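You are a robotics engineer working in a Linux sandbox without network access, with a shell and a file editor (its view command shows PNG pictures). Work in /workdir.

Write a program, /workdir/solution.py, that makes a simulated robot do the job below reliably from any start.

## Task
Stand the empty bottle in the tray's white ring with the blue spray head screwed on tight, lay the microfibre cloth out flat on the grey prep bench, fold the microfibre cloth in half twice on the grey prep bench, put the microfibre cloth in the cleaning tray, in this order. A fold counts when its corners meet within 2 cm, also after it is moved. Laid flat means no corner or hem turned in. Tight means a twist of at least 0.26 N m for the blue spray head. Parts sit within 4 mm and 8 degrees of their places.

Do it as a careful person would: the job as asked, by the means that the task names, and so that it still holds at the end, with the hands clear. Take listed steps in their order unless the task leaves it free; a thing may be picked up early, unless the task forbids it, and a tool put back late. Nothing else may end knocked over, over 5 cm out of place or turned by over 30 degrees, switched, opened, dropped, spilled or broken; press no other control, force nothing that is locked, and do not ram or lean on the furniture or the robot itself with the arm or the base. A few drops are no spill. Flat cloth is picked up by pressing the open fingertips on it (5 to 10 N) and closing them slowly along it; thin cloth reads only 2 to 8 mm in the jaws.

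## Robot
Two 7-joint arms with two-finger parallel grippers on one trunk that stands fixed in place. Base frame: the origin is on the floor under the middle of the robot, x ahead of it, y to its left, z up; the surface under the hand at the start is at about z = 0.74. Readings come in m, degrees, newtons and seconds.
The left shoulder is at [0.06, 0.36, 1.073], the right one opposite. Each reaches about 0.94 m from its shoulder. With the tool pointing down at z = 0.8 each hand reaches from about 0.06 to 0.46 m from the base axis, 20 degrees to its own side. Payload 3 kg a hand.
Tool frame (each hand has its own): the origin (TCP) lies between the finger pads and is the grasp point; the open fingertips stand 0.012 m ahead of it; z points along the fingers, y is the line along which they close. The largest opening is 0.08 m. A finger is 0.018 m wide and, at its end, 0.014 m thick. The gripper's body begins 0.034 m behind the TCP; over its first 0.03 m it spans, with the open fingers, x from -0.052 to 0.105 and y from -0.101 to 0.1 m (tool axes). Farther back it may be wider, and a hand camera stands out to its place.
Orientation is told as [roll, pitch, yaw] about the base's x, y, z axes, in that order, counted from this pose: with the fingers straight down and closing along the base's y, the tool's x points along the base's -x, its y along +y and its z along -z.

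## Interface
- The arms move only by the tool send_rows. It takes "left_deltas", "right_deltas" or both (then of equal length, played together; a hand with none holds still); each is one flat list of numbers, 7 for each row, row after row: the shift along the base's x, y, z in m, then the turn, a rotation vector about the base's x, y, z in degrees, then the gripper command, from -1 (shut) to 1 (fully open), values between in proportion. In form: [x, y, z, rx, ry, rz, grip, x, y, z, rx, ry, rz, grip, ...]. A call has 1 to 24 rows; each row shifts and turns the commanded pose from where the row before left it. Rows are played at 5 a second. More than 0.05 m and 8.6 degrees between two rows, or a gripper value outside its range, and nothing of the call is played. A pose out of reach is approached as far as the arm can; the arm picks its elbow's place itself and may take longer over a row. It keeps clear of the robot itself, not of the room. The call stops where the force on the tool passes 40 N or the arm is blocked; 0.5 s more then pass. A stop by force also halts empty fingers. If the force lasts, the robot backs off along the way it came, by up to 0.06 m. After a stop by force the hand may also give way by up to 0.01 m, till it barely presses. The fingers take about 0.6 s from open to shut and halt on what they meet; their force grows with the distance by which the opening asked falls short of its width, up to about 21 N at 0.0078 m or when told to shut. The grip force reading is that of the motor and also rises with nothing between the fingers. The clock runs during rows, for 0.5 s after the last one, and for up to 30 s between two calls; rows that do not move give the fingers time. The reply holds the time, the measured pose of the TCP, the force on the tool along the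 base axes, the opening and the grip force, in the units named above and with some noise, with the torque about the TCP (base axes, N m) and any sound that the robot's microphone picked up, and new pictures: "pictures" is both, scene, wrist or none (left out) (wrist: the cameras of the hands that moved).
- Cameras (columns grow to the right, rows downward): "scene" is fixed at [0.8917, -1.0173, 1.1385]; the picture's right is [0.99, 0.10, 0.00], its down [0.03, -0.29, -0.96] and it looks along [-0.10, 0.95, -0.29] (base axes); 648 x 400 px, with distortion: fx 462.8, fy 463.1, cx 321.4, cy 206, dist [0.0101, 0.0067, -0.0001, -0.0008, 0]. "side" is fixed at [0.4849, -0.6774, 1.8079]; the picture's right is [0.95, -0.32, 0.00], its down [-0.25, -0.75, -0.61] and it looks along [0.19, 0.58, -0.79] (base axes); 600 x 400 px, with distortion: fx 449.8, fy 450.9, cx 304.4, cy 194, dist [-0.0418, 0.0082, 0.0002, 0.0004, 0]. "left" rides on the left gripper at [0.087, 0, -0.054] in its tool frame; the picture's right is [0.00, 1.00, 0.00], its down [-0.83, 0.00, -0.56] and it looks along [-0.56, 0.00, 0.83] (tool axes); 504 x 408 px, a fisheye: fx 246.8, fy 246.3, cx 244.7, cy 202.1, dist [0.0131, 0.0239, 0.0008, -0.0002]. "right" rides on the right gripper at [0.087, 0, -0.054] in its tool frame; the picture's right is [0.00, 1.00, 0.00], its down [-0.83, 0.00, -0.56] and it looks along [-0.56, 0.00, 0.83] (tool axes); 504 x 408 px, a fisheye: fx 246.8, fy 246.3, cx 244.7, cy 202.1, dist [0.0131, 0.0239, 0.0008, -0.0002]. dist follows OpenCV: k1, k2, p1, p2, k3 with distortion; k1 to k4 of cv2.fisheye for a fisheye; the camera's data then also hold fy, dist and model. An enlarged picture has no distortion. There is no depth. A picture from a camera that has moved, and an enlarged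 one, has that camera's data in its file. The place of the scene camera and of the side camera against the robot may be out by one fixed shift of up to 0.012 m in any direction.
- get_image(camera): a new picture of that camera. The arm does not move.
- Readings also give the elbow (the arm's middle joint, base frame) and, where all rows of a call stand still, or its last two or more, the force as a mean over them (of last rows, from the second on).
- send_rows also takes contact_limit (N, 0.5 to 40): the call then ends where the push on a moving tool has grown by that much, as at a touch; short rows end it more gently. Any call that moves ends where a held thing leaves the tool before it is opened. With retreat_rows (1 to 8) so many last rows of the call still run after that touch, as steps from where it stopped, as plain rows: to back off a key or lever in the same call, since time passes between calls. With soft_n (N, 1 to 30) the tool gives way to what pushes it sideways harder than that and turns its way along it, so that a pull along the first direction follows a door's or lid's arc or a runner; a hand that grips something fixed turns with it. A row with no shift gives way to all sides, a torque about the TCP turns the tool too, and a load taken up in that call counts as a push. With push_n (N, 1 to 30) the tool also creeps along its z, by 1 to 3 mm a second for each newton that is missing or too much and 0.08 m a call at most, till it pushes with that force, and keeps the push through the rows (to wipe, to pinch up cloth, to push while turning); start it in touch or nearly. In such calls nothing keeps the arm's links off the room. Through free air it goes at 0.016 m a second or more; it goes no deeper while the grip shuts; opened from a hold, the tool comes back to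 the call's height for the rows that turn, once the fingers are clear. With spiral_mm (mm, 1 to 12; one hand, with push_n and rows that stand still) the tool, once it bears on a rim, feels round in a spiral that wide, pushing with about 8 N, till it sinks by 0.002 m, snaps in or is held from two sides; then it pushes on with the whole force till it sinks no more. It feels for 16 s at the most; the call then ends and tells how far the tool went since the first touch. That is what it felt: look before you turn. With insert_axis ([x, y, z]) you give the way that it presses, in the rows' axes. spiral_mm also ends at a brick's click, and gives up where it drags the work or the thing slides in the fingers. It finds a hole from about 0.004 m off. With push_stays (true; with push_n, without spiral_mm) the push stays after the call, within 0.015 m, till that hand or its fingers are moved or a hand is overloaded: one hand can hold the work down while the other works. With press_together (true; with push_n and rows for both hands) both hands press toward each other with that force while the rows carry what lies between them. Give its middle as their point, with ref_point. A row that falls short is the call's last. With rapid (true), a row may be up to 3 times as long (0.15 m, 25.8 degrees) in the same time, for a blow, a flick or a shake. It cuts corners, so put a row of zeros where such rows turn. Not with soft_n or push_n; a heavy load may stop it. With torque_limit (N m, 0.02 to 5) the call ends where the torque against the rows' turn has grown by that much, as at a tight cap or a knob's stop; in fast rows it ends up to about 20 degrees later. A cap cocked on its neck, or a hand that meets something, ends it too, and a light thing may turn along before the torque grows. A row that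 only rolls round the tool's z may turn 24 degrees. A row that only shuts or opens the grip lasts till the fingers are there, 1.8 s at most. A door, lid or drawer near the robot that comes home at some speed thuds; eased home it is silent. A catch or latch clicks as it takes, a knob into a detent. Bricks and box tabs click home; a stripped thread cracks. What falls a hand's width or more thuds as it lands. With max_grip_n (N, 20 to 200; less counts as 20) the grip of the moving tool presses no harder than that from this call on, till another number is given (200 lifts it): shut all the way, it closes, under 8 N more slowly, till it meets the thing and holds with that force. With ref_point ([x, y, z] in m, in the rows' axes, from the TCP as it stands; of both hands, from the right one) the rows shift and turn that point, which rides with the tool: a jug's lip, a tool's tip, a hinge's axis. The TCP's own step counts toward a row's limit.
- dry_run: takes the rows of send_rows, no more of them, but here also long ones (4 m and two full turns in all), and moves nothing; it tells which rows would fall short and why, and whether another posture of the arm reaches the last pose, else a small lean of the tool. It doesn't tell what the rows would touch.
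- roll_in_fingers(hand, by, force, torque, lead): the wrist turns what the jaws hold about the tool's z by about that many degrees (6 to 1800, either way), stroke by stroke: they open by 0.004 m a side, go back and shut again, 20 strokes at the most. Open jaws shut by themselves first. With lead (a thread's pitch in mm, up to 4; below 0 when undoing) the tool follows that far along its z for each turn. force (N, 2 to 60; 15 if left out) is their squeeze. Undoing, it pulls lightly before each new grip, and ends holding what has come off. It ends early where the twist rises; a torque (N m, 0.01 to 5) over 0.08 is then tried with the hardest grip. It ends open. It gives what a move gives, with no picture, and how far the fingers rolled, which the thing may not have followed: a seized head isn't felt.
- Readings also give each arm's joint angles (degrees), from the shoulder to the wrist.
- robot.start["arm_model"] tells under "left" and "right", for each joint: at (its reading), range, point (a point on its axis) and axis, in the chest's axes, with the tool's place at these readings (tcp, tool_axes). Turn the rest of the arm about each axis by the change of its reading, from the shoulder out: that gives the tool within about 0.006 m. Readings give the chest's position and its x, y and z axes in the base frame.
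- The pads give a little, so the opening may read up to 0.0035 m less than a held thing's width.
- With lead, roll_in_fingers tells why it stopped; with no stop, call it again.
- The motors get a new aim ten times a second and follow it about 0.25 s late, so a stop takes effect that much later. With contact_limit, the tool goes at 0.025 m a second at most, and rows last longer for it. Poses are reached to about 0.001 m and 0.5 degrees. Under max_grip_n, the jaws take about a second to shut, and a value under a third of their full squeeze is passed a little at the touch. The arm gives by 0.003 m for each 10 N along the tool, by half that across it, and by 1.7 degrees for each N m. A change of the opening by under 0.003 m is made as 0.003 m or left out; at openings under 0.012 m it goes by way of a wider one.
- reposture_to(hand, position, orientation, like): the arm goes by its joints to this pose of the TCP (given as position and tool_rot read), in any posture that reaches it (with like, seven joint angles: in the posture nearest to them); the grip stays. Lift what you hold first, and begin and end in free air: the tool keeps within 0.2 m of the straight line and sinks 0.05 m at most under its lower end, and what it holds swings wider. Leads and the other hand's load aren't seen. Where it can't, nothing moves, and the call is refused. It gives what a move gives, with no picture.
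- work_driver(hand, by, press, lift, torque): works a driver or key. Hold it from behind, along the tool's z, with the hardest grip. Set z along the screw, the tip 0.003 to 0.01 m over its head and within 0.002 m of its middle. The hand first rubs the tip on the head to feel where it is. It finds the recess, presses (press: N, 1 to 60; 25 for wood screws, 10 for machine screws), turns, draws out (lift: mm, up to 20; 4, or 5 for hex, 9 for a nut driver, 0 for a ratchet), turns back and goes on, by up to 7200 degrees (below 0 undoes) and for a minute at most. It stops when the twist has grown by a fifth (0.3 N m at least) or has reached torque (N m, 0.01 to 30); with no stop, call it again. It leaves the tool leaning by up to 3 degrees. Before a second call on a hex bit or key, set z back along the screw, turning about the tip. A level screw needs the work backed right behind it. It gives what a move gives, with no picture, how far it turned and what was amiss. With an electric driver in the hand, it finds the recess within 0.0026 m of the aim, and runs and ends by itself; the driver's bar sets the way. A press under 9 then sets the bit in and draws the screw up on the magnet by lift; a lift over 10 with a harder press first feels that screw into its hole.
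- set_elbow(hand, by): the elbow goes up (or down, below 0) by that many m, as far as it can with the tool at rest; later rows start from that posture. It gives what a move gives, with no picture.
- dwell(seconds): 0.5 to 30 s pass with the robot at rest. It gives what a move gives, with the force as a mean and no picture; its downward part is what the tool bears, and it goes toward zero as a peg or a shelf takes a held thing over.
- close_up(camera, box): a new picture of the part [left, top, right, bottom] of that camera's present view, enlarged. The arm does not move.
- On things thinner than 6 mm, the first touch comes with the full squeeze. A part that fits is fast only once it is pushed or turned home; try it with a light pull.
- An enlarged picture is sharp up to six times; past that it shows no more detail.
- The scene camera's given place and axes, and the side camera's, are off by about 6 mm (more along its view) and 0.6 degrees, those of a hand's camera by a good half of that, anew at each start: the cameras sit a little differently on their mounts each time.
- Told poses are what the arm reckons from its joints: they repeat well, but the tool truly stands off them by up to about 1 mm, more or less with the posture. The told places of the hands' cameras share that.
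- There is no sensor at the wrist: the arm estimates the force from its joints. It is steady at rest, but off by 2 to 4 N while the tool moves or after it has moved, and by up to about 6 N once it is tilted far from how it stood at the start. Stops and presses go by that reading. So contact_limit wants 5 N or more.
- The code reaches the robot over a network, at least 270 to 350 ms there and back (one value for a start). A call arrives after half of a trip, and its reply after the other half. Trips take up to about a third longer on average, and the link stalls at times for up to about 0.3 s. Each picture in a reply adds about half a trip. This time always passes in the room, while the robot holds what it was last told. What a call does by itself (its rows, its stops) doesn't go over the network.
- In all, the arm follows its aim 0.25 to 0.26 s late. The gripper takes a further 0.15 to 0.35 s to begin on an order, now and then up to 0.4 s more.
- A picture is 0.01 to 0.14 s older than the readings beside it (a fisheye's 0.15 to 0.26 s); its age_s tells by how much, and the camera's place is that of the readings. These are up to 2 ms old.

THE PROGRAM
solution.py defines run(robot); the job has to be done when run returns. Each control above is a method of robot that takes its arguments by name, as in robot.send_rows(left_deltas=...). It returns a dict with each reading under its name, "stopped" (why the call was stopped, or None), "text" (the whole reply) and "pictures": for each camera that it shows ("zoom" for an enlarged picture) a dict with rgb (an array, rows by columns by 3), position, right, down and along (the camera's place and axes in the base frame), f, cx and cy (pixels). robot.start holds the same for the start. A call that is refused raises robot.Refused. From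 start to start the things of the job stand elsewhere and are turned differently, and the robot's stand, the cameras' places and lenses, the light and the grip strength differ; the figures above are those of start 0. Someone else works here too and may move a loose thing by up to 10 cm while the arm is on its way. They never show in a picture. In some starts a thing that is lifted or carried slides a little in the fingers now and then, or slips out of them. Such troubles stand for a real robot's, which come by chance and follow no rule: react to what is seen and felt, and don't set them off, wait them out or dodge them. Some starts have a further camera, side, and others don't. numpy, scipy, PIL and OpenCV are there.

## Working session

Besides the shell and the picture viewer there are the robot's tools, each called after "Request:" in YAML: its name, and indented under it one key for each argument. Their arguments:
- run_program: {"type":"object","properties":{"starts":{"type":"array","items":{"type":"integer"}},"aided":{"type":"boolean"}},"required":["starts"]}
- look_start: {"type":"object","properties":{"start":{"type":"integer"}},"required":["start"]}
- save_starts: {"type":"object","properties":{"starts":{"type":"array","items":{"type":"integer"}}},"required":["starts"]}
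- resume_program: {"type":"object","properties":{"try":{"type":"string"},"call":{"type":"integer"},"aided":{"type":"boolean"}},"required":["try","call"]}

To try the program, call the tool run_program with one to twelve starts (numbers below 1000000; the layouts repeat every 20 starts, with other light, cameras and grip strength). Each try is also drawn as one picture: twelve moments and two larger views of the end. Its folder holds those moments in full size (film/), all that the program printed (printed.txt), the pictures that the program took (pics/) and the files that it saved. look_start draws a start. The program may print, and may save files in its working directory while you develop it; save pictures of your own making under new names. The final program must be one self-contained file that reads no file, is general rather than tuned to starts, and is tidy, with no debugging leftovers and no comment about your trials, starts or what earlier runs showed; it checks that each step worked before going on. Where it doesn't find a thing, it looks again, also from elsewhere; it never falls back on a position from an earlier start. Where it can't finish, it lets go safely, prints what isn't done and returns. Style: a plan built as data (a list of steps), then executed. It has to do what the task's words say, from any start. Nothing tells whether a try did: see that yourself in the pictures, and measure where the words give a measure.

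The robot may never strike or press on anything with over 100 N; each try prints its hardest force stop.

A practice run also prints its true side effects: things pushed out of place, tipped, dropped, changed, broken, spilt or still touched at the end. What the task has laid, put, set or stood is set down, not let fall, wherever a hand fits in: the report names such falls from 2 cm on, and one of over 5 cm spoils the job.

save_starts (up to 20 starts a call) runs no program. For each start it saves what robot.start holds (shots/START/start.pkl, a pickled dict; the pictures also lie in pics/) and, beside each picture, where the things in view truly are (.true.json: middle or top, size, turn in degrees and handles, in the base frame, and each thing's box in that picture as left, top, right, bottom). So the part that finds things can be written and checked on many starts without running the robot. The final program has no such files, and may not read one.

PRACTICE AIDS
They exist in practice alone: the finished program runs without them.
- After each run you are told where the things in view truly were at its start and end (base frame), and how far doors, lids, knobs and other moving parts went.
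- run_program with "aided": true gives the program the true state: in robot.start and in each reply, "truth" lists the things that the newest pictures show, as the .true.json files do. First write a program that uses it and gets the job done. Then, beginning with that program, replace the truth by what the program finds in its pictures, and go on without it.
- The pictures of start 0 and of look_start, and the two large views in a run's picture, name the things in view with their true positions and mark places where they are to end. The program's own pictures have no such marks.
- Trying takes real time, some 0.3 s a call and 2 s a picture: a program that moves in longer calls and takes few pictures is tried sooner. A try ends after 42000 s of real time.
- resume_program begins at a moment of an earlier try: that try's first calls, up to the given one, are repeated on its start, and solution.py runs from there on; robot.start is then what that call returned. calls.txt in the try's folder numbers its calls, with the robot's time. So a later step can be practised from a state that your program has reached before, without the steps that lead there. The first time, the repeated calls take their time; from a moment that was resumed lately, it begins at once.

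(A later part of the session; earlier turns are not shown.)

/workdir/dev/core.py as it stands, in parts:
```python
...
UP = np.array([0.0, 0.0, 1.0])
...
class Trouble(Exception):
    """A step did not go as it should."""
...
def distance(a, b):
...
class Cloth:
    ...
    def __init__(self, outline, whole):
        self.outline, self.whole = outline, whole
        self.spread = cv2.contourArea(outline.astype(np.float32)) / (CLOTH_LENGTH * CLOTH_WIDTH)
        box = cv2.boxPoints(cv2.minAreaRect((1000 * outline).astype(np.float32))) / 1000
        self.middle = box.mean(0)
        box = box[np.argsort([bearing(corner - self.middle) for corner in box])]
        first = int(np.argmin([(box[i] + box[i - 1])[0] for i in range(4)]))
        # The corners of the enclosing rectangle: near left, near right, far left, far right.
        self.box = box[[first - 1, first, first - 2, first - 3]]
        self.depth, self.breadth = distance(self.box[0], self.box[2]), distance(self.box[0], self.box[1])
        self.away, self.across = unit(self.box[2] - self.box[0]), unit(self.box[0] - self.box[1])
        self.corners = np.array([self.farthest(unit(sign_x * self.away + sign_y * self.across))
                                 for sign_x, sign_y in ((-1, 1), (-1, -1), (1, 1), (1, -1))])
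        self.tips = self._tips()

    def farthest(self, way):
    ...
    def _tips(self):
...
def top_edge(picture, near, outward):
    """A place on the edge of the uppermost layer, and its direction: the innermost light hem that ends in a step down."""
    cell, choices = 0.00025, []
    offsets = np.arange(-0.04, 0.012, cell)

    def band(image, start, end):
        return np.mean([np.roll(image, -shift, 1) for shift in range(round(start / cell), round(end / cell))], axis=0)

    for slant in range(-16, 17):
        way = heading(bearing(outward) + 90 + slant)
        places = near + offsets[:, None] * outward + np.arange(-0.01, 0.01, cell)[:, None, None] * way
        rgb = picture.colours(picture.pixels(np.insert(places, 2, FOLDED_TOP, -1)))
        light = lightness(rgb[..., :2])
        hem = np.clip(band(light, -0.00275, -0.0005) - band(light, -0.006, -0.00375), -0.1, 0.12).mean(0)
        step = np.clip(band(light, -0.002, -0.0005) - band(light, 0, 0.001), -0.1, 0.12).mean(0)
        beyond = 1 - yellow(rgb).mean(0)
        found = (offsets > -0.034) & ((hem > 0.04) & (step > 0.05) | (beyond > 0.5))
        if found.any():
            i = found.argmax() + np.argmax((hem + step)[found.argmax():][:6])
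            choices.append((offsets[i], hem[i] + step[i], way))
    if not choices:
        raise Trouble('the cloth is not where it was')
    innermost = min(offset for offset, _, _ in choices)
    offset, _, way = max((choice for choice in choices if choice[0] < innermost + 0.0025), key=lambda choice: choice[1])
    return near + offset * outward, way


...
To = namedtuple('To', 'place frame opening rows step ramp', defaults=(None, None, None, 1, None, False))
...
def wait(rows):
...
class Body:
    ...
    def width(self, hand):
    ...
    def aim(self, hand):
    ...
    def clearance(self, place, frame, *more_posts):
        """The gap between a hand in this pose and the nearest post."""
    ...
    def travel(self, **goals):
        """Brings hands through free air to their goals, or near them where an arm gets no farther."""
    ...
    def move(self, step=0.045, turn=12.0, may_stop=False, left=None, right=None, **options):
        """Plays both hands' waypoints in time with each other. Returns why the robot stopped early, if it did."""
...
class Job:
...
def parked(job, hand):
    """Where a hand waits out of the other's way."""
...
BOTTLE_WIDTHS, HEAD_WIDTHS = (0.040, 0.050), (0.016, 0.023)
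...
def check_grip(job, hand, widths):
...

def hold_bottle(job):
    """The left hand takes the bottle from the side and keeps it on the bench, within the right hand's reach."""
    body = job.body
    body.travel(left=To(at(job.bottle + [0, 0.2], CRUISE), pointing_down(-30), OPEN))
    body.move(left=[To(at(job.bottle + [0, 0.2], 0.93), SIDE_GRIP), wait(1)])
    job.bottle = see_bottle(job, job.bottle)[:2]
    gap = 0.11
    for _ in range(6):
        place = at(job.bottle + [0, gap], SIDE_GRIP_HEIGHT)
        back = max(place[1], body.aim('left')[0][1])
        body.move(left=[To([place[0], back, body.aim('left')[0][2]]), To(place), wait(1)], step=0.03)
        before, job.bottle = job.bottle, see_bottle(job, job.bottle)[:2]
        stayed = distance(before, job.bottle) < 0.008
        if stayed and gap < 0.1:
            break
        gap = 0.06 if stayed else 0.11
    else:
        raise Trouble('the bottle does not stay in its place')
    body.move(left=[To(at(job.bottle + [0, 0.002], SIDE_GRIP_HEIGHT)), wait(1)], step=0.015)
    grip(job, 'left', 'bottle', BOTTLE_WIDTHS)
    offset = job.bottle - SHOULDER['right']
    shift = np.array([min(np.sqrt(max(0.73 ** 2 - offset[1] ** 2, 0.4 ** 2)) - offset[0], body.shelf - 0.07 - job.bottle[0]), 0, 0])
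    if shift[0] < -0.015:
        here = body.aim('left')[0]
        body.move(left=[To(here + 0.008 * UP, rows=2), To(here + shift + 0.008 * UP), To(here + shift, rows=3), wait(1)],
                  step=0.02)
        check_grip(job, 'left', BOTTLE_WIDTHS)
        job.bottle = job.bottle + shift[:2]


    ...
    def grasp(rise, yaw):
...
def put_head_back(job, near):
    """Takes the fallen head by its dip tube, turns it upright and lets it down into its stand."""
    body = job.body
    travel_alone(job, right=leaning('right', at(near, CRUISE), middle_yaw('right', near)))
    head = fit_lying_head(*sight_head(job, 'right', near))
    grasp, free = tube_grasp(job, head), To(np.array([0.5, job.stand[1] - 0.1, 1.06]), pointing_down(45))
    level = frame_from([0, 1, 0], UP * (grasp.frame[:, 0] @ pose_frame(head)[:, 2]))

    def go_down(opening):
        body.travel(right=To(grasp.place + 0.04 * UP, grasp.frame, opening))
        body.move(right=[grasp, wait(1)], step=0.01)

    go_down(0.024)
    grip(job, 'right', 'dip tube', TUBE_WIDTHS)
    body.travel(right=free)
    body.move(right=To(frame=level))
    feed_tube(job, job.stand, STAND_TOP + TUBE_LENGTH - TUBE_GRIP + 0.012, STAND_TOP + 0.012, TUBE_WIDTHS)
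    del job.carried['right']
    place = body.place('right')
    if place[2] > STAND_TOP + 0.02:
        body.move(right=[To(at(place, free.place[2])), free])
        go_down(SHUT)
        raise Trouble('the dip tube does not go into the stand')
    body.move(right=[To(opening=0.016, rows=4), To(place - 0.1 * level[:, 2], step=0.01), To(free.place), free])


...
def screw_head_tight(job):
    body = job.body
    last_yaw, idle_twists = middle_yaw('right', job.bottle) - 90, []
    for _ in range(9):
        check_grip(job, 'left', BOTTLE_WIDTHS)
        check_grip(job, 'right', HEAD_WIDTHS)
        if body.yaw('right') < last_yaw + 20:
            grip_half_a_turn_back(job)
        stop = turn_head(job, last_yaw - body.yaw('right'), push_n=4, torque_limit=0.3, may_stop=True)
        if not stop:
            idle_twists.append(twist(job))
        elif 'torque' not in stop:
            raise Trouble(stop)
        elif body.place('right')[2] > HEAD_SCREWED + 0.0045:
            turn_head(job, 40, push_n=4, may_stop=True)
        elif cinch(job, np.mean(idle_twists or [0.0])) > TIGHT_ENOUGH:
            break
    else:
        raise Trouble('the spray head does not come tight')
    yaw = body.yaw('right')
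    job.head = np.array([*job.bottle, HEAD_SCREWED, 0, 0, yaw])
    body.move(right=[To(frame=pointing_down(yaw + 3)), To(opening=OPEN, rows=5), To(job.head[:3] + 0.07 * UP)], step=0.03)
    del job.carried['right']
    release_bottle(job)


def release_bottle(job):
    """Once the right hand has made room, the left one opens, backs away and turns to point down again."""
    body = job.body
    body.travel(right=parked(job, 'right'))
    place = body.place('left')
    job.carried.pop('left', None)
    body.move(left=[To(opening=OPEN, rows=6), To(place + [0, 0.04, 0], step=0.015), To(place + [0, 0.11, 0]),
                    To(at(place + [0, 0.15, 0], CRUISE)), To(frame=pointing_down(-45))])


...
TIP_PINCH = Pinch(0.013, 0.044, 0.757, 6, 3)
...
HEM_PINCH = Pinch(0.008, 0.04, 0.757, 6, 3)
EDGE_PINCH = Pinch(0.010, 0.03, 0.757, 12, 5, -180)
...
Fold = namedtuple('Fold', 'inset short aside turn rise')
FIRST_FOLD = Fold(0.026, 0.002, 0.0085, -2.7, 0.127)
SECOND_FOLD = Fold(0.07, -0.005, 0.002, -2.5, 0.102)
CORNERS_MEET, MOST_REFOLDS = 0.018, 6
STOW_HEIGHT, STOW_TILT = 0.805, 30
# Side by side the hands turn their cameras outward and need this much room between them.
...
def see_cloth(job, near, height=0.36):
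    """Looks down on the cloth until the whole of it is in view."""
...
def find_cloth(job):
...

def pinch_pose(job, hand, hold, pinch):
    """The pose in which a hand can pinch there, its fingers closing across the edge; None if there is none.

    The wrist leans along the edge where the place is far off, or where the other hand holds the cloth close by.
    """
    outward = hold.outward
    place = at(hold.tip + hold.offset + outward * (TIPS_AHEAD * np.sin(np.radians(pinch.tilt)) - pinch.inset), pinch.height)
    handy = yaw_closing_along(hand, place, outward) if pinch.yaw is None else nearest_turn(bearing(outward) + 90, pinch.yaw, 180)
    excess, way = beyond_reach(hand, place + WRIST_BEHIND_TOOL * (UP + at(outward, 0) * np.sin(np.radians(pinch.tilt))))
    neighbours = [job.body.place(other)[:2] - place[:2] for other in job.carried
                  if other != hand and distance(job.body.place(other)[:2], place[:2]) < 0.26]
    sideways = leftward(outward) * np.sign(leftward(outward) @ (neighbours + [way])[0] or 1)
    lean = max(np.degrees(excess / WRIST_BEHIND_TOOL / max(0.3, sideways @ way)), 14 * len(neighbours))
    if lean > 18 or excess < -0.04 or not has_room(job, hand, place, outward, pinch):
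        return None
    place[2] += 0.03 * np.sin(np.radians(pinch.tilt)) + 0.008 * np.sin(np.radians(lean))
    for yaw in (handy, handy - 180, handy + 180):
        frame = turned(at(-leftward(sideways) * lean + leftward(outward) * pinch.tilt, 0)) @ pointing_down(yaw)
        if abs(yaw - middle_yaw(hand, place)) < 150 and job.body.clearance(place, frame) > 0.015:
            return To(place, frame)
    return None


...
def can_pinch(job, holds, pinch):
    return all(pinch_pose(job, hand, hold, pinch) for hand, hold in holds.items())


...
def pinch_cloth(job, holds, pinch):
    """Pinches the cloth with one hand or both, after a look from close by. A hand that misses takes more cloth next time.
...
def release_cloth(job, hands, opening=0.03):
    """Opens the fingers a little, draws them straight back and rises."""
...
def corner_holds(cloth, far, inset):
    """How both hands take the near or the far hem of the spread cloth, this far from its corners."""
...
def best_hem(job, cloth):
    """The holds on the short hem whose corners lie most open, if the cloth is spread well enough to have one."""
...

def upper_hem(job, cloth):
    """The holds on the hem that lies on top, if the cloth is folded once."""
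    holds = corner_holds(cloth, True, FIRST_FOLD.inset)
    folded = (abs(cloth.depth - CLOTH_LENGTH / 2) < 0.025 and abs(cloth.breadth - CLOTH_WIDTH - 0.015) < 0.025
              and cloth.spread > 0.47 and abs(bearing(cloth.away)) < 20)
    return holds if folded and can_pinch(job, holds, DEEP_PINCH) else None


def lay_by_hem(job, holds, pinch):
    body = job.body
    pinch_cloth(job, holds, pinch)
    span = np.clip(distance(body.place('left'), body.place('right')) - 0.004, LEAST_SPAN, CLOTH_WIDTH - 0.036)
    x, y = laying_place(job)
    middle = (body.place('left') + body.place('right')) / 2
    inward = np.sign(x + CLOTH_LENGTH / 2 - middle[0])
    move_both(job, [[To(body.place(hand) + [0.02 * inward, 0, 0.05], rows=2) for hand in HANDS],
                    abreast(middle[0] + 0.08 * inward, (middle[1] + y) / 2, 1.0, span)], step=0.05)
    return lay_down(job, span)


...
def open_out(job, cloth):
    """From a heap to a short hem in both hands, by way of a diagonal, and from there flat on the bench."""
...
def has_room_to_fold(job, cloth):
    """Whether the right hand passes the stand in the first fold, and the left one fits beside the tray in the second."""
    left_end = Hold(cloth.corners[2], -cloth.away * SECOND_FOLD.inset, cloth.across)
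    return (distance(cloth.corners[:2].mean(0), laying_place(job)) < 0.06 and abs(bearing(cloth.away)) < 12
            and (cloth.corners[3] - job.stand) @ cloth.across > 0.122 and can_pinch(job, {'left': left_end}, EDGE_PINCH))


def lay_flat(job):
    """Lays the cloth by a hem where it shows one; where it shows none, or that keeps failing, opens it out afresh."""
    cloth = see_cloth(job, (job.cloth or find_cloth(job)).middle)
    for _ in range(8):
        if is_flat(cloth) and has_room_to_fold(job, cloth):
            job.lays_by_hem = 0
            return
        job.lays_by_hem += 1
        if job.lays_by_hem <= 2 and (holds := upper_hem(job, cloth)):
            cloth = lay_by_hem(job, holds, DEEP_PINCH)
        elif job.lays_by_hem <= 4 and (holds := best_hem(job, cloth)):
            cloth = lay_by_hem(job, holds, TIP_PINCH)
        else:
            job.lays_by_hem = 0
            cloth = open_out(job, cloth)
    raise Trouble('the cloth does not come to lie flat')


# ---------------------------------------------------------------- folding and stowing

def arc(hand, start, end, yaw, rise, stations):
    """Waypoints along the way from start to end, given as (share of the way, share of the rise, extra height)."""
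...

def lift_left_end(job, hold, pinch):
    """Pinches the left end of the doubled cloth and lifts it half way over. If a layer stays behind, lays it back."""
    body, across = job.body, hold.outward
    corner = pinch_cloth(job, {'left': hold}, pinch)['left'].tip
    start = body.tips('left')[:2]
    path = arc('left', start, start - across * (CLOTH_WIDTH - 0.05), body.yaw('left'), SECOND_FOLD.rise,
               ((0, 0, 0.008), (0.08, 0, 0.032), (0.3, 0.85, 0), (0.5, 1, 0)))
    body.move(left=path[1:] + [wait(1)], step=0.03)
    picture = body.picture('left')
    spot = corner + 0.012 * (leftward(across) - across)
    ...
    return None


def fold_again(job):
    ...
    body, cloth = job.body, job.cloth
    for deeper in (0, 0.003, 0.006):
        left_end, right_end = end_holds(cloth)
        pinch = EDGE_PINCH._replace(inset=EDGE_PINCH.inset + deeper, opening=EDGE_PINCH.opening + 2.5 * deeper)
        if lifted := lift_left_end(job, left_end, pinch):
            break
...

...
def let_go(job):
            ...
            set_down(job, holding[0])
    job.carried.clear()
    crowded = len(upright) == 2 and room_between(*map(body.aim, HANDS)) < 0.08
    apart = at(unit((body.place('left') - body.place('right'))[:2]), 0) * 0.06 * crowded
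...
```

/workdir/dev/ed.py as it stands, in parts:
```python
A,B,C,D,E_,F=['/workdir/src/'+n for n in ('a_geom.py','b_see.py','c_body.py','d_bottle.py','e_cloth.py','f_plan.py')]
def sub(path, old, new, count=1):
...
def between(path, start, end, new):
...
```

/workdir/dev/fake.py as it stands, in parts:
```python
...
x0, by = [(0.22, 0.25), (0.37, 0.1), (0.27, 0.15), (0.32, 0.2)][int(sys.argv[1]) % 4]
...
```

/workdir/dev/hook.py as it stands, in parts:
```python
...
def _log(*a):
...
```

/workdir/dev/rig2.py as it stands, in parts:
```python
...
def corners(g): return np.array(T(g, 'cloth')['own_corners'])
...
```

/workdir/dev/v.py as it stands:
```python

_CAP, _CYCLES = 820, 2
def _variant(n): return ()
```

```bash
cd /workdir; cp -r src src_bak_050; python - <<'E'
import sys; sys.path.insert(0,'dev')
from ed import *
# 1 skew
sub(B, "        self.tips = self._tips()\n", "        self.skew = distance(self.corners[1], self.corners[2]) - distance(self.corners[0], self.corners[3])\n        self.tips = self._tips()\n")
between(E_, "def lay_flat(job):", "# ---------------------------------------------------------------- folding and stowing", '''def lay_flat(job):
    """Lays the cloth by a hem where it shows one; where it shows none, or that keeps failing, opens it out afresh.

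    A cloth that lies flat but askew from the pull on its diagonal is laid once more, which evens that out.
    """
    cloth = see_cloth(job, (job.cloth or find_cloth(job)).middle)
    for _ in range(8):
        even = cloth.skew > LEAST_SKEW or job.lays_by_hem >= 2
        if is_flat(cloth) and even and has_room_to_fold(job, cloth):
            job.lays_by_hem = 0
            return
        job.lays_by_hem += 1
        if job.lays_by_hem <= 4 and (holds := best_hem(job, cloth)):
            cloth = lay_by_hem(job, holds)
        else:
            job.lays_by_hem = 0
            cloth = open_out(job, cloth)
    raise Trouble('the cloth does not come to lie flat')


''')
sub(E_, "CORNERS_MEET, MOST_REFOLDS = 0.018, 6\n", "CORNERS_MEET, MOST_REFOLDS, LEAST_SKEW = 0.018, 6, -0.003\n")
# 5 upper_hem
between(E_, "def upper_hem(job, cloth):", "def lay_by_hem(", "")
sub(E_, "def lay_by_hem(job, holds, pinch):\n    body = job.body\n    pinch_cloth(job, holds, pinch)", "def lay_by_hem(job, holds):\n    body = job.body\n    pinch_cloth(job, holds, TIP_PINCH)")
# 2 params
sub(E_, "Fold(0.026, 0.002, 0.0085, -2.7, 0.127)", "Fold(0.026, 0.0, 0.0095, 0.0, 0.127)")
sub(E_, "Fold(0.07, -0.005, 0.002, -2.5, 0.102)", "Fold(0.07, -0.005, 0.005, -2.5, 0.102)")
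# 3 thin grip
sub(E_, '''def lift_left_end(job, hold, pinch):
    """Pinches the left end of the doubled cloth and lifts it half way over. If a layer stays behind, lays it back."""
    body, across = job.body, hold.outward
    corner = pinch_cloth(job, {'left': hold}, pinch)['left'].tip
''', '''def lift_left_end(job, hold, pinch, least_width):
    """Pinches the left end of the doubled cloth and lifts it half way over. If a layer stays behind, lays it back."""
    body, across = job.body, hold.outward
    corner = pinch_cloth(job, {'left': hold}, pinch)['left'].tip
    if body.width('left') < least_width:
        release_cloth(job, ['left'], 0.04)
        return None
''')
sub(E_, "for deeper in (0, 0.003, 0.006):", "for deeper, least_width in ((0, 0.005), (0.003, 0.005), (0.006, 0.001)):")
sub(E_, "lift_left_end(job, left_end, pinch):", "lift_left_end(job, left_end, pinch, least_width):")
# 4 room
sub(E_, "> 0.122 and can_pinch(job, {'left': left_end}, EDGE_PINCH))", "> 0.122 and can_pinch(job, {'left': left_end}, EDGE_PINCH)\n            and can_pinch(job, corner_holds(cloth, False, FIRST_FOLD.inset), HEM_PINCH))")
# 6 slack
sub(E_, "def pinch_pose(job, hand, hold, pinch):", "def pinch_pose(job, hand, hold, pinch, spare=0.0):")
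sub(E_, "    The wrist leans along the edge where the place is far off, or where the other hand holds the cloth close by.\n",
        "    The wrist leans along the edge where the place is far off, or where the other hand holds the cloth close by.\n    `spare` is room to keep in hand, for when the place is not yet known well.\n")
sub(E_, "if lean > 18 or excess < -0.04 or not has_room", "if lean > 21 - 500 * spare or excess < spare - 0.046 or not has_room")
sub(E_, "job.body.clearance(place, frame) > 0.015:", "job.body.clearance(place, frame) > 0.009 + spare:")
sub(E_, "return all(pinch_pose(job, hand, hold, pinch) for hand", "return all(pinch_pose(job, hand, hold, pinch, spare=0.006) for hand")
# 7 drop
sub(D, '''    if shift[0] < -0.015:
        here = body.aim('left')[0]
        body.move(left=[To(here + 0.008 * UP, rows=2), To(here + shift + 0.008 * UP), To(here + shift, rows=3), wait(1)],
                  step=0.02)
        check_grip(job, 'left', BOTTLE_WIDTHS)
        job.bottle = job.bottle + shift[:2]
''', '''    if shift[0] < -0.015:
        shift_bottle(job, shift)
        check_grip(job, 'left', BOTTLE_WIDTHS)
''')
sub(D, "def hold_bottle(job):", '''def shift_bottle(job, shift):
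    here, lift = job.body.aim('left')[0], 0.008 * UP
    job.body.move(left=[To(here + lift, rows=2), To(here + shift + lift), To(here + shift, rows=3), wait(1)], step=0.02)
    job.bottle = job.bottle + shift[:2]


def hold_bottle(job):''')
sub(D, '''def release_bottle(job):
    """Once the right hand has made room, the left one opens, backs away and turns to point down again."""
    body = job.body
    body.travel(right=parked(job, 'right'))
''', '''def release_bottle(job, head_fell=False):
    """Once the right hand has made room, the left one opens, backs away and turns to point down again.

    A fallen head may lean on the bottle, which is therefore taken aside first.
    """
    body = job.body
    body.travel(right=parked(job, 'right'))
    if head_fell:
        shift_bottle(job, np.array([0, max(job.stand[1] + 0.19 - job.bottle[1], 0), 0]))
''')
sub(F, "    job.carried.clear()\n", "    head_fell = job.carried == {'left': 'bottle', 'right': 'spray head'} and not holding\n    job.carried.clear()\n")
sub(F, "            release_bottle(job)\n", "            release_bottle(job, head_fell)\n")
sub(D, "    body.travel(right=free)\n    body.move(right=To(frame=level))", "    body.move(right=To(grasp.place + 0.06 * UP), step=0.01)\n    body.travel(right=free)\n    body.move(right=To(frame=level))")
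# 8
sub(B, "((hem > 0.04) & (step > 0.05) | (beyond > 0.5))", "((hem > 0.03) & (step > 0.02) & (hem + step > 0.07) | (beyond > 0.5))")
E
cat >> dev/x3.py <<'E'

_is_flat0 = is_flat
def is_flat(cloth):
    v = _is_flat0(cloth); _log('#S', 'flat' if v else 'notflat', 'skew %.1f' % (cloth.skew * 1000), 'lays', _job[0].lays_by_hem); return v
E
python dev/build.py dev/hook.py dev/v.py dev/x3.py; python dev/mock.py; for i in 0 1; do timeout 250 python dev/fake.py $i | tail -3; done
```

```text
undefined set()
unused {'_S'}
Could not fold the cloth in half again: the lower layer does not come between the fingers
time cap
t 822.1000000000014
Could not fold the cloth in half again: the lower layer does not come between the fingers
time cap
t 821.3000000000015
```

Request:
run_program:
  starts: [213,214,215,216,217,218,219,220,221,222,223,224]
  aided: true

```text
start 213: the program ran to its end; ended at 821 s after 346 calls; force stops 2, the hardest at 53 N; side effects: kit cloth is still touched; picture: runs/051_start213/film.png
truly, at the start (base frame, m): empty spray bottle middle [0.588, -0.02, 0.822], turned -98.0 degrees; blue spray head middle [0.588, -0.13, 0.844], turned -63.0 degrees; microfibre cloth middle [0.429, -0.243, 0.761], its own corners [[0.386, -0.137, 0.747], [0.407, -0.28, 0.742], [0.387, -0.229, 0.804], [0.508, -0.143, 0.742]], 30% lying open; grey prep bench top [0.665, 0.1, 0.74], turned -90.0 degrees; kit tray top [0.443, 0.41, 0.744], turned -90.0 degrees; new spray trigger middle [0.58, -0.113, 0.902], turned to -0.0 degrees (shut 0.0, open 22.0); steel stand middle [0.591, -0.135, 0.816], turned -63.0 degrees; cleaning tray middle [0.475, 0.41, 0.753], turned -90.0 degrees
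truly, at the end (base frame, m): empty spray bottle middle [0.583, 0.45, 0.826], turned 48.0 degrees; blue spray head middle [0.577, 0.45, 0.86], turned 0.0 degrees; microfibre cloth middle [0.516, 0.237, 0.752], its own corners [[0.682, 0.248, 0.77], [0.396, 0.162, 0.742], [0.462, 0.104, 0.75], [0.482, 0.348, 0.746]], 43% lying open; grey prep bench top [0.665, 0.1, 0.74], turned -90.0 degrees; kit tray top [0.443, 0.413, 0.744], turned -90.0 degrees; steel stand middle [0.591, -0.135, 0.816], turned -63.0 degrees; cleaning tray middle [0.475, 0.412, 0.753], turned -90.0 degrees
truly, parts that move: new spray trigger turns from 0 (shut) to 22 (open) degrees: -0 at the start, -0 to -0 on the way, -0 at the end
flat t345 open 1.0
Could not fold the cloth in half: corners of the cloth lie 25 mm apart
flat t575 open 1.0
Could not fold the cloth in half: corners of the cloth lie 21 mm apart
Could not lay the cloth out flat: the right hand has no hold of the cloth
time cap

start 214: the program ran to its end; ended at 825 s after 336 calls; force stops 1, the hardest at 42 N; side effects: kit cloth is still touched; picture: runs/051_start214/film.png
truly, at the start (base frame, m): empty spray bottle middle [0.549, 0.023, 0.822], turned -85.0 degrees; blue spray head middle [0.577, -0.067, 0.844], turned -94.0 degrees; microfibre cloth middle [0.379, -0.193, 0.761], its own corners [[0.336, -0.087, 0.747], [0.357, -0.23, 0.742], [0.337, -0.179, 0.804], [0.458, -0.093, 0.742]], 30% lying open; grey prep bench top [0.615, 0.15, 0.74], turned -90.0 degrees; kit tray top [0.393, 0.46, 0.744], turned -90.0 degrees; new spray trigger middle [0.578, -0.048, 0.902], turned to -0.0 degrees (shut 0.0, open 22.0); steel stand middle [0.577, -0.073, 0.816], turned -94.0 degrees
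truly, at the end (base frame, m): empty spray bottle middle [0.532, 0.5, 0.826], turned -82.0 degrees; blue spray head middle [0.538, 0.5, 0.86], turned 180.0 degrees; microfibre cloth middle [0.372, -0.198, 0.751], its own corners [[0.438, -0.038, 0.742], [0.467, -0.359, 0.768], [0.38, -0.226, 0.745], [0.339, -0.023, 0.765]], 56% lying open; grey prep bench top [0.615, 0.15, 0.74], turned -90.0 degrees; kit tray top [0.393, 0.46, 0.744], turned -90.0 degrees; new spray trigger middle [0.557, 0.5, 0.918], turned to -0.0 degrees (shut 0.0, open 22.0); steel stand middle [0.577, -0.073, 0.816], turned -94.0 degrees; cleaning tray middle [0.425, 0.46, 0.753], turned -90.0 degrees; rim block box middle [0.635, -0.19, 0.5], turned -90.0 degrees
truly, parts that move: new spray trigger turns from 0 (shut) to 22 (open) degrees: -0 at the start, -0 to -0 on the way, -0 at the end
flat t325 open 1.0
fold1 [ 3 10] 16.0
fold_again t390 xy 16 3d 18
stow_cloth t435 xy 15 3d 16
Could not lay the cloth out flat: the cloth lies where a hand cannot take it
Could not lay the cloth out flat: no corner of the doubled cloth lies free
time cap

start 215: the program ran to its end; ended at 825 s after 343 calls; force stops 0; side effects: none; picture: runs/051_start215/film.png
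truly, at the start (base frame, m): empty spray bottle middle [0.637, -0.012, 0.822], turned -104.0 degrees; blue spray head middle [0.589, -0.13, 0.844], turned -95.0 degrees; microfibre cloth middle [0.429, -0.243, 0.761], its own corners [[0.386, -0.137, 0.747], [0.407, -0.28, 0.742], [0.387, -0.229, 0.804], [0.508, -0.143, 0.742]], 30% lying open; grey prep bench top [0.665, 0.1, 0.74], turned -90.0 degrees; kit tray top [0.443, 0.41, 0.744], turned -90.0 degrees; new spray trigger middle [0.591, -0.111, 0.902], turned to -0.0 degrees (shut 0.0, open 22.0); steel stand middle [0.589, -0.136, 0.816], turned -95.0 degrees; cleaning tray middle [0.475, 0.41, 0.753], turned -90.0 degrees
truly, at the end (base frame, m): empty spray bottle middle [0.582, 0.451, 0.826], turned -99.0 degrees; blue spray head middle [0.588, 0.451, 0.86], turned -180.0 degrees; microfibre cloth middle [0.62, 0.126, 0.745], its own corners [[0.694, 0.252, 0.757], [0.685, 0.263, 0.749], [0.708, 0.013, 0.743], [0.707, -0.005, 0.751]], 51% lying open; grey prep bench top [0.665, 0.1, 0.74], turned -90.0 degrees; kit tray top [0.443, 0.41, 0.744], turned -90.0 degrees; new spray trigger middle [0.607, 0.451, 0.918], turned to -0.0 degrees (shut 0.0, open 22.0); cleaning tray middle [0.475, 0.41, 0.753], turned -90.0 degrees; steel stand middle [0.589, -0.136, 0.816], turned -95.0 degrees
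truly, parts that move: new spray trigger turns from 0 (shut) to 22 (open) degrees: -0 at the start, -0 to -0 on the way, -0 at the end
flat t337 open 1.0
fold1 [13 12] 18.0
Could not fold the cloth in half again: corners of the cloth lie 18 mm apart
Could not lay the cloth out flat: stopped in row 4 (right hand): the held thing left the tool; the commanded pose is now the measured one
Could not lay the cloth out flat: the hands would meet
flat t782 open 1.0
fold1 [14 18] 20.0
time cap

start 216: the program ran to its end; ended at 822 s after 345 calls; force stops 0; side effects: kit cloth is still touched; picture: runs/051_start216/film.png
truly, at the start (base frame, m): empty spray bottle middle [0.569, 0.05, 0.822], turned -80.0 degrees; blue spray head middle [0.574, -0.065, 0.844], turned -71.0 degrees; microfibre cloth middle [0.379, -0.143, 0.761], its own corners [[0.336, -0.037, 0.747], [0.357, -0.18, 0.742], [0.337, -0.129, 0.804], [0.458, -0.043, 0.742]], 30% lying open; grey prep bench top [0.615, 0.2, 0.74], turned -90.0 degrees; kit tray top [0.393, 0.51, 0.744], turned -90.0 degrees; new spray trigger middle [0.568, -0.047, 0.902], turned to -0.0 degrees (shut 0.0, open 22.0); steel stand middle [0.576, -0.07, 0.816], turned -71.0 degrees; cleaning tray middle [0.425, 0.51, 0.753], turned -90.0 degrees
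truly, at the end (base frame, m): empty spray bottle middle [0.534, 0.55, 0.826], turned 76.0 degrees; blue spray head middle [0.528, 0.55, 0.86], turned 0.0 degrees; microfibre cloth middle [0.538, 0.195, 0.744], its own corners [[0.394, 0.197, 0.745], [0.694, 0.32, 0.761], [0.703, 0.078, 0.746], [0.37, 0.074, 0.743]], 84% lying open; grey prep bench top [0.615, 0.2, 0.74], turned -90.0 degrees; kit tray top [0.393, 0.51, 0.744], turned -90.0 degrees; steel stand middle [0.576, -0.07, 0.816], turned -71.0 degrees; cleaning tray middle [0.425, 0.51, 0.753], turned -90.0 degrees; new spray trigger middle [0.509, 0.55, 0.918], turned to -0.0 degrees (shut 0.0, open 22.0); sanitary bag box middle [0.875, -0.14, 0.494], turned -90.0 degrees
truly, parts that move: new spray trigger turns from 0 (shut) to 22 (open) degrees: -0 at the start, -0 to -0 on the way, -0 at the end
flat t339 open 0.98
fold1 [10 11] 15.0
fold_again t411 xy 20 3d 20
stow_cloth t454 xy 14 3d 14
Could not lay the cloth out flat: the cloth is not where it was
time cap

start 217: the program ran to its end; ended at 826 s after 340 calls; force stops 3, the hardest at 46 N; side effects: kit cloth is still touched; picture: runs/051_start217/film.png
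truly, at the start (base frame, m): empty spray bottle middle [0.569, -0.005, 0.822], turned -88.0 degrees; blue spray head middle [0.542, -0.154, 0.844], turned -108.0 degrees; microfibre cloth middle [0.379, -0.243, 0.761], its own corners [[0.336, -0.137, 0.747], [0.357, -0.28, 0.742], [0.337, -0.229, 0.804], [0.458, -0.143, 0.742]], 30% lying open; grey prep bench top [0.615, 0.1, 0.74], turned -90.0 degrees; kit tray top [0.393, 0.41, 0.744], turned -90.0 degrees; new spray trigger middle [0.547, -0.136, 0.902], turned to -0.0 degrees (shut 0.0, open 22.0); steel stand middle [0.54, -0.16, 0.816], turned -108.0 degrees; cleaning tray middle [0.425, 0.41, 0.753], turned -90.0 degrees
truly, at the end (base frame, m): empty spray bottle middle [0.532, 0.451, 0.826], turned -72.0 degrees; blue spray head middle [0.538, 0.451, 0.86], turned 180.0 degrees; microfibre cloth middle [0.621, 0.114, 0.746], its own corners [[0.695, 0.246, 0.75], [0.697, 0.232, 0.762], [0.694, -0.021, 0.752], [0.702, -0.009, 0.748]], 50% lying open; grey prep bench top [0.615, 0.1, 0.74], turned -90.0 degrees; kit tray top [0.393, 0.41, 0.744], turned -90.0 degrees; cleaning tray middle [0.425, 0.41, 0.753], turned -90.0 degrees; steel stand middle [0.54, -0.16, 0.816], turned -108.0 degrees
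truly, parts that move: new spray trigger turns from 0 (shut) to 22 (open) degrees: -0 at the start, -0 to -0 on the way, -0 at the end
flat t305 open 1.0
fold1 [13 17] 21.0
fold_again t372 xy 13 3d 20
stow_cloth t416 xy 12 3d 17
flat t772 open 1.0
fold1 [15 15] 19.0
time cap

start 218: the program ran to its end; ended at 821 s after 339 calls; force stops 0; side effects: none; picture: runs/051_start218/film.png
truly, at the start (base frame, m): empty spray bottle middle [0.56, 0.034, 0.822], turned -100.0 degrees; blue spray head middle [0.544, -0.109, 0.844], turned -82.0 degrees; microfibre cloth middle [0.379, -0.193, 0.761], its own corners [[0.336, -0.087, 0.747], [0.357, -0.23, 0.742], [0.337, -0.179, 0.804], [0.458, -0.093, 0.742]], 30% lying open; grey prep bench top [0.615, 0.15, 0.74], turned -90.0 degrees; kit tray top [0.393, 0.46, 0.744], turned -90.0 degrees; new spray trigger middle [0.542, -0.09, 0.902], turned to -0.0 degrees (shut 0.0, open 22.0); steel stand middle [0.545, -0.115, 0.816], turned -82.0 degrees; cleaning tray middle [0.425, 0.46, 0.753], turned -90.0 degrees
truly, at the end (base frame, m): empty spray bottle middle [0.532, 0.501, 0.826], turned -108.0 degrees; blue spray head middle [0.538, 0.501, 0.86], turned -180.0 degrees; microfibre cloth middle [0.58, 0.158, 0.749], its own corners [[0.695, 0.04, 0.743], [0.377, 0.134, 0.746], [0.546, 0.048, 0.742], [0.684, 0.282, 0.767]], 51% lying open; grey prep bench top [0.615, 0.15, 0.74], turned -90.0 degrees; kit tray top [0.393, 0.46, 0.744], turned -90.0 degrees; steel stand middle [0.545, -0.115, 0.816], turned -82.0 degrees; new spray trigger middle [0.557, 0.501, 0.918], turned to -0.0 degrees (shut 0.0, open 22.0)
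truly, parts that move: new spray trigger turns from 0 (shut) to 22 (open) degrees: -0 at the start, -0 to -0 on the way, -0 at the end
Could not lay the cloth out flat: the right hand has no hold of the cloth
flat t418 open 0.99
fold1 [ 8 10] 17.0
fold_again t480 xy 15 3d 19
stow_cloth t522 xy 16 3d 20
Could not lay the cloth out flat: the cloth lies where a hand cannot take it
time cap

start 219: the program ran to its end; ended at 823 s after 362 calls; force stops 0; side effects: kit cloth is still touched; picture: runs/051_start219/film.png
truly, at the start (base frame, m): empty spray bottle middle [0.592, 0.143, 0.822], turned -110.0 degrees; blue spray head middle [0.574, 0.029, 0.844], turned -121.0 degrees; microfibre cloth middle [0.429, -0.093, 0.761], its own corners [[0.386, 0.013, 0.747], [0.407, -0.13, 0.742], [0.387, -0.079, 0.804], [0.508, 0.007, 0.742]], 30% lying open; grey prep bench top [0.665, 0.25, 0.74], turned -90.0 degrees; kit tray top [0.443, 0.56, 0.744], turned -90.0 degrees; new spray trigger middle [0.584, 0.045, 0.902], turned to -0.0 degrees (shut 0.0, open 22.0); steel stand middle [0.571, 0.024, 0.816], turned -121.0 degrees; cleaning tray middle [0.475, 0.56, 0.753], turned -90.0 degrees
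truly, at the end (base frame, m): empty spray bottle middle [0.584, 0.601, 0.826], turned -79.0 degrees; blue spray head middle [0.59, 0.601, 0.86], turned 180.0 degrees; microfibre cloth middle [0.435, 0.213, 0.748], its own corners [[0.513, 0.146, 0.749], [0.506, 0.153, 0.753], [0.51, 0.154, 0.743], [0.508, 0.146, 0.746]], 27% lying open; grey prep bench top [0.665, 0.25, 0.74], turned -90.0 degrees; kit tray top [0.443, 0.56, 0.744], turned -90.0 degrees; steel stand middle [0.571, 0.024, 0.816], turned -121.0 degrees; cleaning tray middle [0.475, 0.56, 0.753], turned -90.0 degrees; new spray trigger middle [0.609, 0.601, 0.918], turned to -0.0 degrees (shut 0.0, open 22.0)
truly, parts that move: new spray trigger turns from 0 (shut) to 22 (open) degrees: -0 at the start, -0 to -0 on the way, -0 at the end
flat t294 open 1.0
fold1 [ 6 13] 19.0
Could not fold the cloth in half again: corners of the cloth lie 18 mm apart
Could not lay the cloth out flat: no corner of the doubled cloth lies free
Could not lay the cloth out flat: the cloth lies where a hand cannot take it
flat t732 open 1.0
fold1 [13 10] 20.0
fold_again t798 xy 10 3d 11
time cap

start 220: the program ran to its end; ended at 697 s after 303 calls; force stops 1, the hardest at 46 N; side effects: none; picture: runs/051_start220/film.png
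truly, at the start (base frame, m): empty spray bottle middle [0.653, -0.015, 0.822], turned -89.0 degrees; blue spray head middle [0.617, -0.112, 0.844], turned -78.0 degrees; microfibre cloth middle [0.479, -0.193, 0.761], its own corners [[0.436, -0.087, 0.747], [0.457, -0.23, 0.742], [0.437, -0.179, 0.804], [0.558, -0.093, 0.742]], 30% lying open; grey prep bench top [0.715, 0.15, 0.74], turned -90.0 degrees; kit tray top [0.493, 0.46, 0.744], turned -90.0 degrees; new spray trigger middle [0.613, -0.093, 0.902], turned to -0.0 degrees (shut 0.0, open 22.0); steel stand middle [0.618, -0.118, 0.816], turned -78.0 degrees
truly, at the end (base frame, m): empty spray bottle middle [0.634, 0.499, 0.826], turned -102.0 degrees; blue spray head middle [0.64, 0.499, 0.86], turned 180.0 degrees; microfibre cloth middle [0.5, 0.487, 0.754], its own corners [[0.577, 0.426, 0.746], [0.567, 0.419, 0.749], [0.579, 0.416, 0.749], [0.577, 0.428, 0.756]], 27% lying open; grey prep bench top [0.715, 0.15, 0.74], turned -90.0 degrees; kit tray top [0.493, 0.46, 0.744], turned -90.0 degrees; new spray trigger middle [0.659, 0.499, 0.918], turned to -0.0 degrees (shut 0.0, open 22.0); cleaning tray middle [0.525, 0.46, 0.753], turned -90.0 degrees; steel stand middle [0.618, -0.118, 0.816], turned -78.0 degrees
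truly, parts that move: new spray trigger turns from 0 (shut) to 22 (open) degrees: -0 at the start, -0 to -0 on the way, -0 at the end
flat t332 open 1.0
fold1 [ 8 16] 16.0
fold_again t392 xy 8 3d 15
stow_cloth t434 xy 14 3d 17
flat t581 open 1.0
fold1 [18 10] 20.0
fold_again t646 xy 19 3d 20
stow_cloth t692 xy 13 3d 15
Done.

start 221: the program ran to its end; ended at 820 s after 351 calls; force stops 0; side effects: kit cloth is still touched; picture: runs/051_start221/film.png
truly, at the start (base frame, m): empty spray bottle middle [0.632, -0.006, 0.822], turned -94.0 degrees; blue spray head middle [0.667, -0.089, 0.844], turned -60.0 degrees; microfibre cloth middle [0.479, -0.193, 0.761], its own corners [[0.436, -0.087, 0.747], [0.457, -0.23, 0.742], [0.437, -0.179, 0.804], [0.558, -0.093, 0.742]], 30% lying open; grey prep bench top [0.715, 0.15, 0.74], turned -90.0 degrees; kit tray top [0.493, 0.46, 0.744], turned -90.0 degrees; new spray trigger middle [0.657, -0.073, 0.902], turned to -0.0 degrees (shut 0.0, open 22.0); steel stand middle [0.67, -0.095, 0.816], turned -60.0 degrees
truly, at the end (base frame, m): empty spray bottle middle [0.634, 0.5, 0.826], turned 59.0 degrees; blue spray head middle [0.628, 0.5, 0.86], turned 0.0 degrees; microfibre cloth middle [0.303, 0.17, 0.959], its own corners [[0.319, 0.294, 1.112], [0.333, 0.281, 0.793], [0.299, 0.033, 0.8], [0.318, 0.072, 1.096]], 9% lying open; grey prep bench top [0.715, 0.15, 0.74], turned -90.0 degrees; kit tray top [0.493, 0.46, 0.744], turned -90.0 degrees; new spray trigger middle [0.609, 0.5, 0.918], turned to -0.0 degrees (shut 0.0, open 22.0)
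truly, parts that move: new spray trigger turns from 0 (shut) to 22 (open) degrees: -0 at the start, -0 to -0 on the way, -0 at the end
Could not lay the cloth out flat: the cloth is not where it was
flat t407 open 1.0
fold1 [ 5 13] 17.0
fold_again t464 xy 17 3d 19
Could not put the cloth in the tray: corners of the cloth lie 20 mm apart
Could not lay the cloth out flat: the cloth lies where a hand cannot take it
time cap

start 222: the program ran to its end; ended at 821 s after 349 calls; force stops 2, the hardest at 40 N; side effects: kit cloth is still touched; picture: runs/051_start222/film.png
truly, at the start (base frame, m): empty spray bottle middle [0.721, 0.084, 0.822], turned -57.0 degrees; blue spray head middle [0.739, -0.025, 0.844], turned -77.0 degrees; microfibre cloth middle [0.529, -0.143, 0.761], its own corners [[0.486, -0.037, 0.747], [0.507, -0.18, 0.742], [0.487, -0.129, 0.804], [0.608, -0.043, 0.742]], 30% lying open; grey prep bench top [0.765, 0.2, 0.74], turned -90.0 degrees; kit tray top [0.543, 0.51, 0.744], turned -90.0 degrees; new spray trigger middle [0.734, -0.007, 0.902], turned to -0.0 degrees (shut 0.0, open 22.0); steel stand middle [0.74, -0.031, 0.816], turned -77.0 degrees
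truly, at the end (base frame, m): empty spray bottle middle [0.682, 0.551, 0.826], turned -69.0 degrees; blue spray head middle [0.688, 0.551, 0.86], turned 180.0 degrees; microfibre cloth middle [0.633, 0.172, 0.749], its own corners [[0.713, 0.106, 0.746], [0.709, 0.115, 0.742], [0.698, 0.127, 0.77], [0.719, 0.108, 0.751]], 26% lying open; grey prep bench top [0.765, 0.2, 0.74], turned -90.0 degrees; kit tray top [0.543, 0.51, 0.744], turned -90.0 degrees; cleaning tray middle [0.575, 0.51, 0.753], turned -90.0 degrees; steel stand middle [0.74, -0.031, 0.816], turned -77.0 degrees
truly, parts that move: new spray trigger turns from 0 (shut) to 22 (open) degrees: -0 at the start, -0 to -0 on the way, -0 at the end
flat t357 open 1.0
fold1 [12 10] 26.0
Could not fold the cloth in half again: corners of the cloth lie 21 mm apart
flat t733 open 1.0
fold1 [10 14] 27.0
Could not fold the cloth in half again: corners of the cloth lie 30 mm apart
time cap

start 223: the program ran to its end; ended at 824 s after 361 calls; force stops 1, the hardest at 40 N; side effects: kit cloth is still touched; picture: runs/051_start223/film.png
truly, at the start (base frame, m): empty spray bottle middle [0.663, 0.08, 0.822], turned -126.0 degrees; blue spray head middle [0.656, -0.028, 0.844], turned -110.0 degrees; microfibre cloth middle [0.479, -0.143, 0.761], its own corners [[0.436, -0.037, 0.747], [0.457, -0.18, 0.742], [0.437, -0.129, 0.804], [0.558, -0.043, 0.742]], 30% lying open; grey prep bench top [0.715, 0.2, 0.74], turned -90.0 degrees; kit tray top [0.493, 0.51, 0.744], turned -90.0 degrees; new spray trigger middle [0.662, -0.01, 0.902], turned to -0.0 degrees (shut 0.0, open 22.0); cleaning tray middle [0.525, 0.51, 0.753], turned -90.0 degrees; steel stand middle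 [0.654, -0.033, 0.816], turned -110.0 degrees
truly, at the end (base frame, m): empty spray bottle middle [0.632, 0.55, 0.826], turned -106.0 degrees; blue spray head middle [0.637, 0.55, 0.86], turned -180.0 degrees; microfibre cloth middle [0.432, 0.111, 0.765], its own corners [[0.503, 0.062, 0.764], [0.505, 0.058, 0.742], [0.504, 0.079, 0.742], [0.497, 0.097, 0.742]], 17% lying open; grey prep bench top [0.715, 0.2, 0.74], turned -90.0 degrees; kit tray top [0.493, 0.51, 0.744], turned -90.0 degrees; steel stand middle [0.654, -0.033, 0.816], turned -110.0 degrees; cleaning tray middle [0.525, 0.51, 0.753], turned -90.0 degrees
truly, parts that move: new spray trigger turns from 0 (shut) to 22 (open) degrees: -0 at the start, -0 to -0 on the way, -0 at the end
Could not lay the cloth out flat: stopped in row 4 (left hand): the arm was blocked (arm near the other arm); the commanded pose is now the measured one
flat t397 open 1.0
fold1 [8 8] 21.0
Could not fold the cloth in half again: corners of the cloth lie 32 mm apart
flat t697 open 1.0
fold1 [8 9] 20.0
fold_again t760 xy 15 3d 18
stow_cloth t802 xy 16 3d 18
time cap

start 224: the program ran to its end; ended at 750 s after 320 calls; force stops 2, the hardest at 51 N; side effects: none; picture: runs/051_start224/film.png
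truly, at the start (base frame, m): empty spray bottle middle [0.633, 0.015, 0.822], turned -91.0 degrees; blue spray head middle [0.632, -0.105, 0.844], turned -104.0 degrees; microfibre cloth middle [0.429, -0.193, 0.761], its own corners [[0.386, -0.087, 0.747], [0.407, -0.23, 0.742], [0.387, -0.179, 0.804], [0.508, -0.093, 0.742]], 30% lying open; grey prep bench top [0.665, 0.15, 0.74], turned -90.0 degrees; kit tray top [0.443, 0.46, 0.744], turned -90.0 degrees; new spray trigger middle [0.637, -0.086, 0.902], turned to -0.0 degrees (shut 0.0, open 22.0); steel stand middle [0.631, -0.11, 0.816], turned -104.0 degrees
truly, at the end (base frame, m): empty spray bottle middle [0.582, 0.5, 0.826], turned -75.0 degrees; blue spray head middle [0.588, 0.5, 0.86], turned 180.0 degrees; microfibre cloth middle [0.453, 0.49, 0.753], its own corners [[0.528, 0.427, 0.747], [0.525, 0.417, 0.752], [0.529, 0.419, 0.758], [0.524, 0.433, 0.766]], 27% lying open; grey prep bench top [0.665, 0.15, 0.74], turned -90.0 degrees; kit tray top [0.443, 0.46, 0.744], turned -90.0 degrees; new spray trigger middle [0.607, 0.5, 0.918], turned to -0.0 degrees (shut 0.0, open 22.0); cleaning tray middle [0.475, 0.46, 0.753], turned -90.0 degrees; steel stand middle [0.631, -0.11, 0.816], turned -104.0 degrees
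truly, parts that move: new spray trigger turns from 0 (shut) to 22 (open) degrees: -0 at the start, -0 to -0 on the way, -0 at the end
flat t316 open 1.0
fold1 [ 7 16] 17.0
fold_again t381 xy 16 3d 23
stow_cloth t425 xy 15 3d 19
flat t632 open 1.0
fold1 [12 16] 19.0
fold_again t699 xy 13 3d 19
stow_cloth t745 xy 16 3d 21
Done.
```

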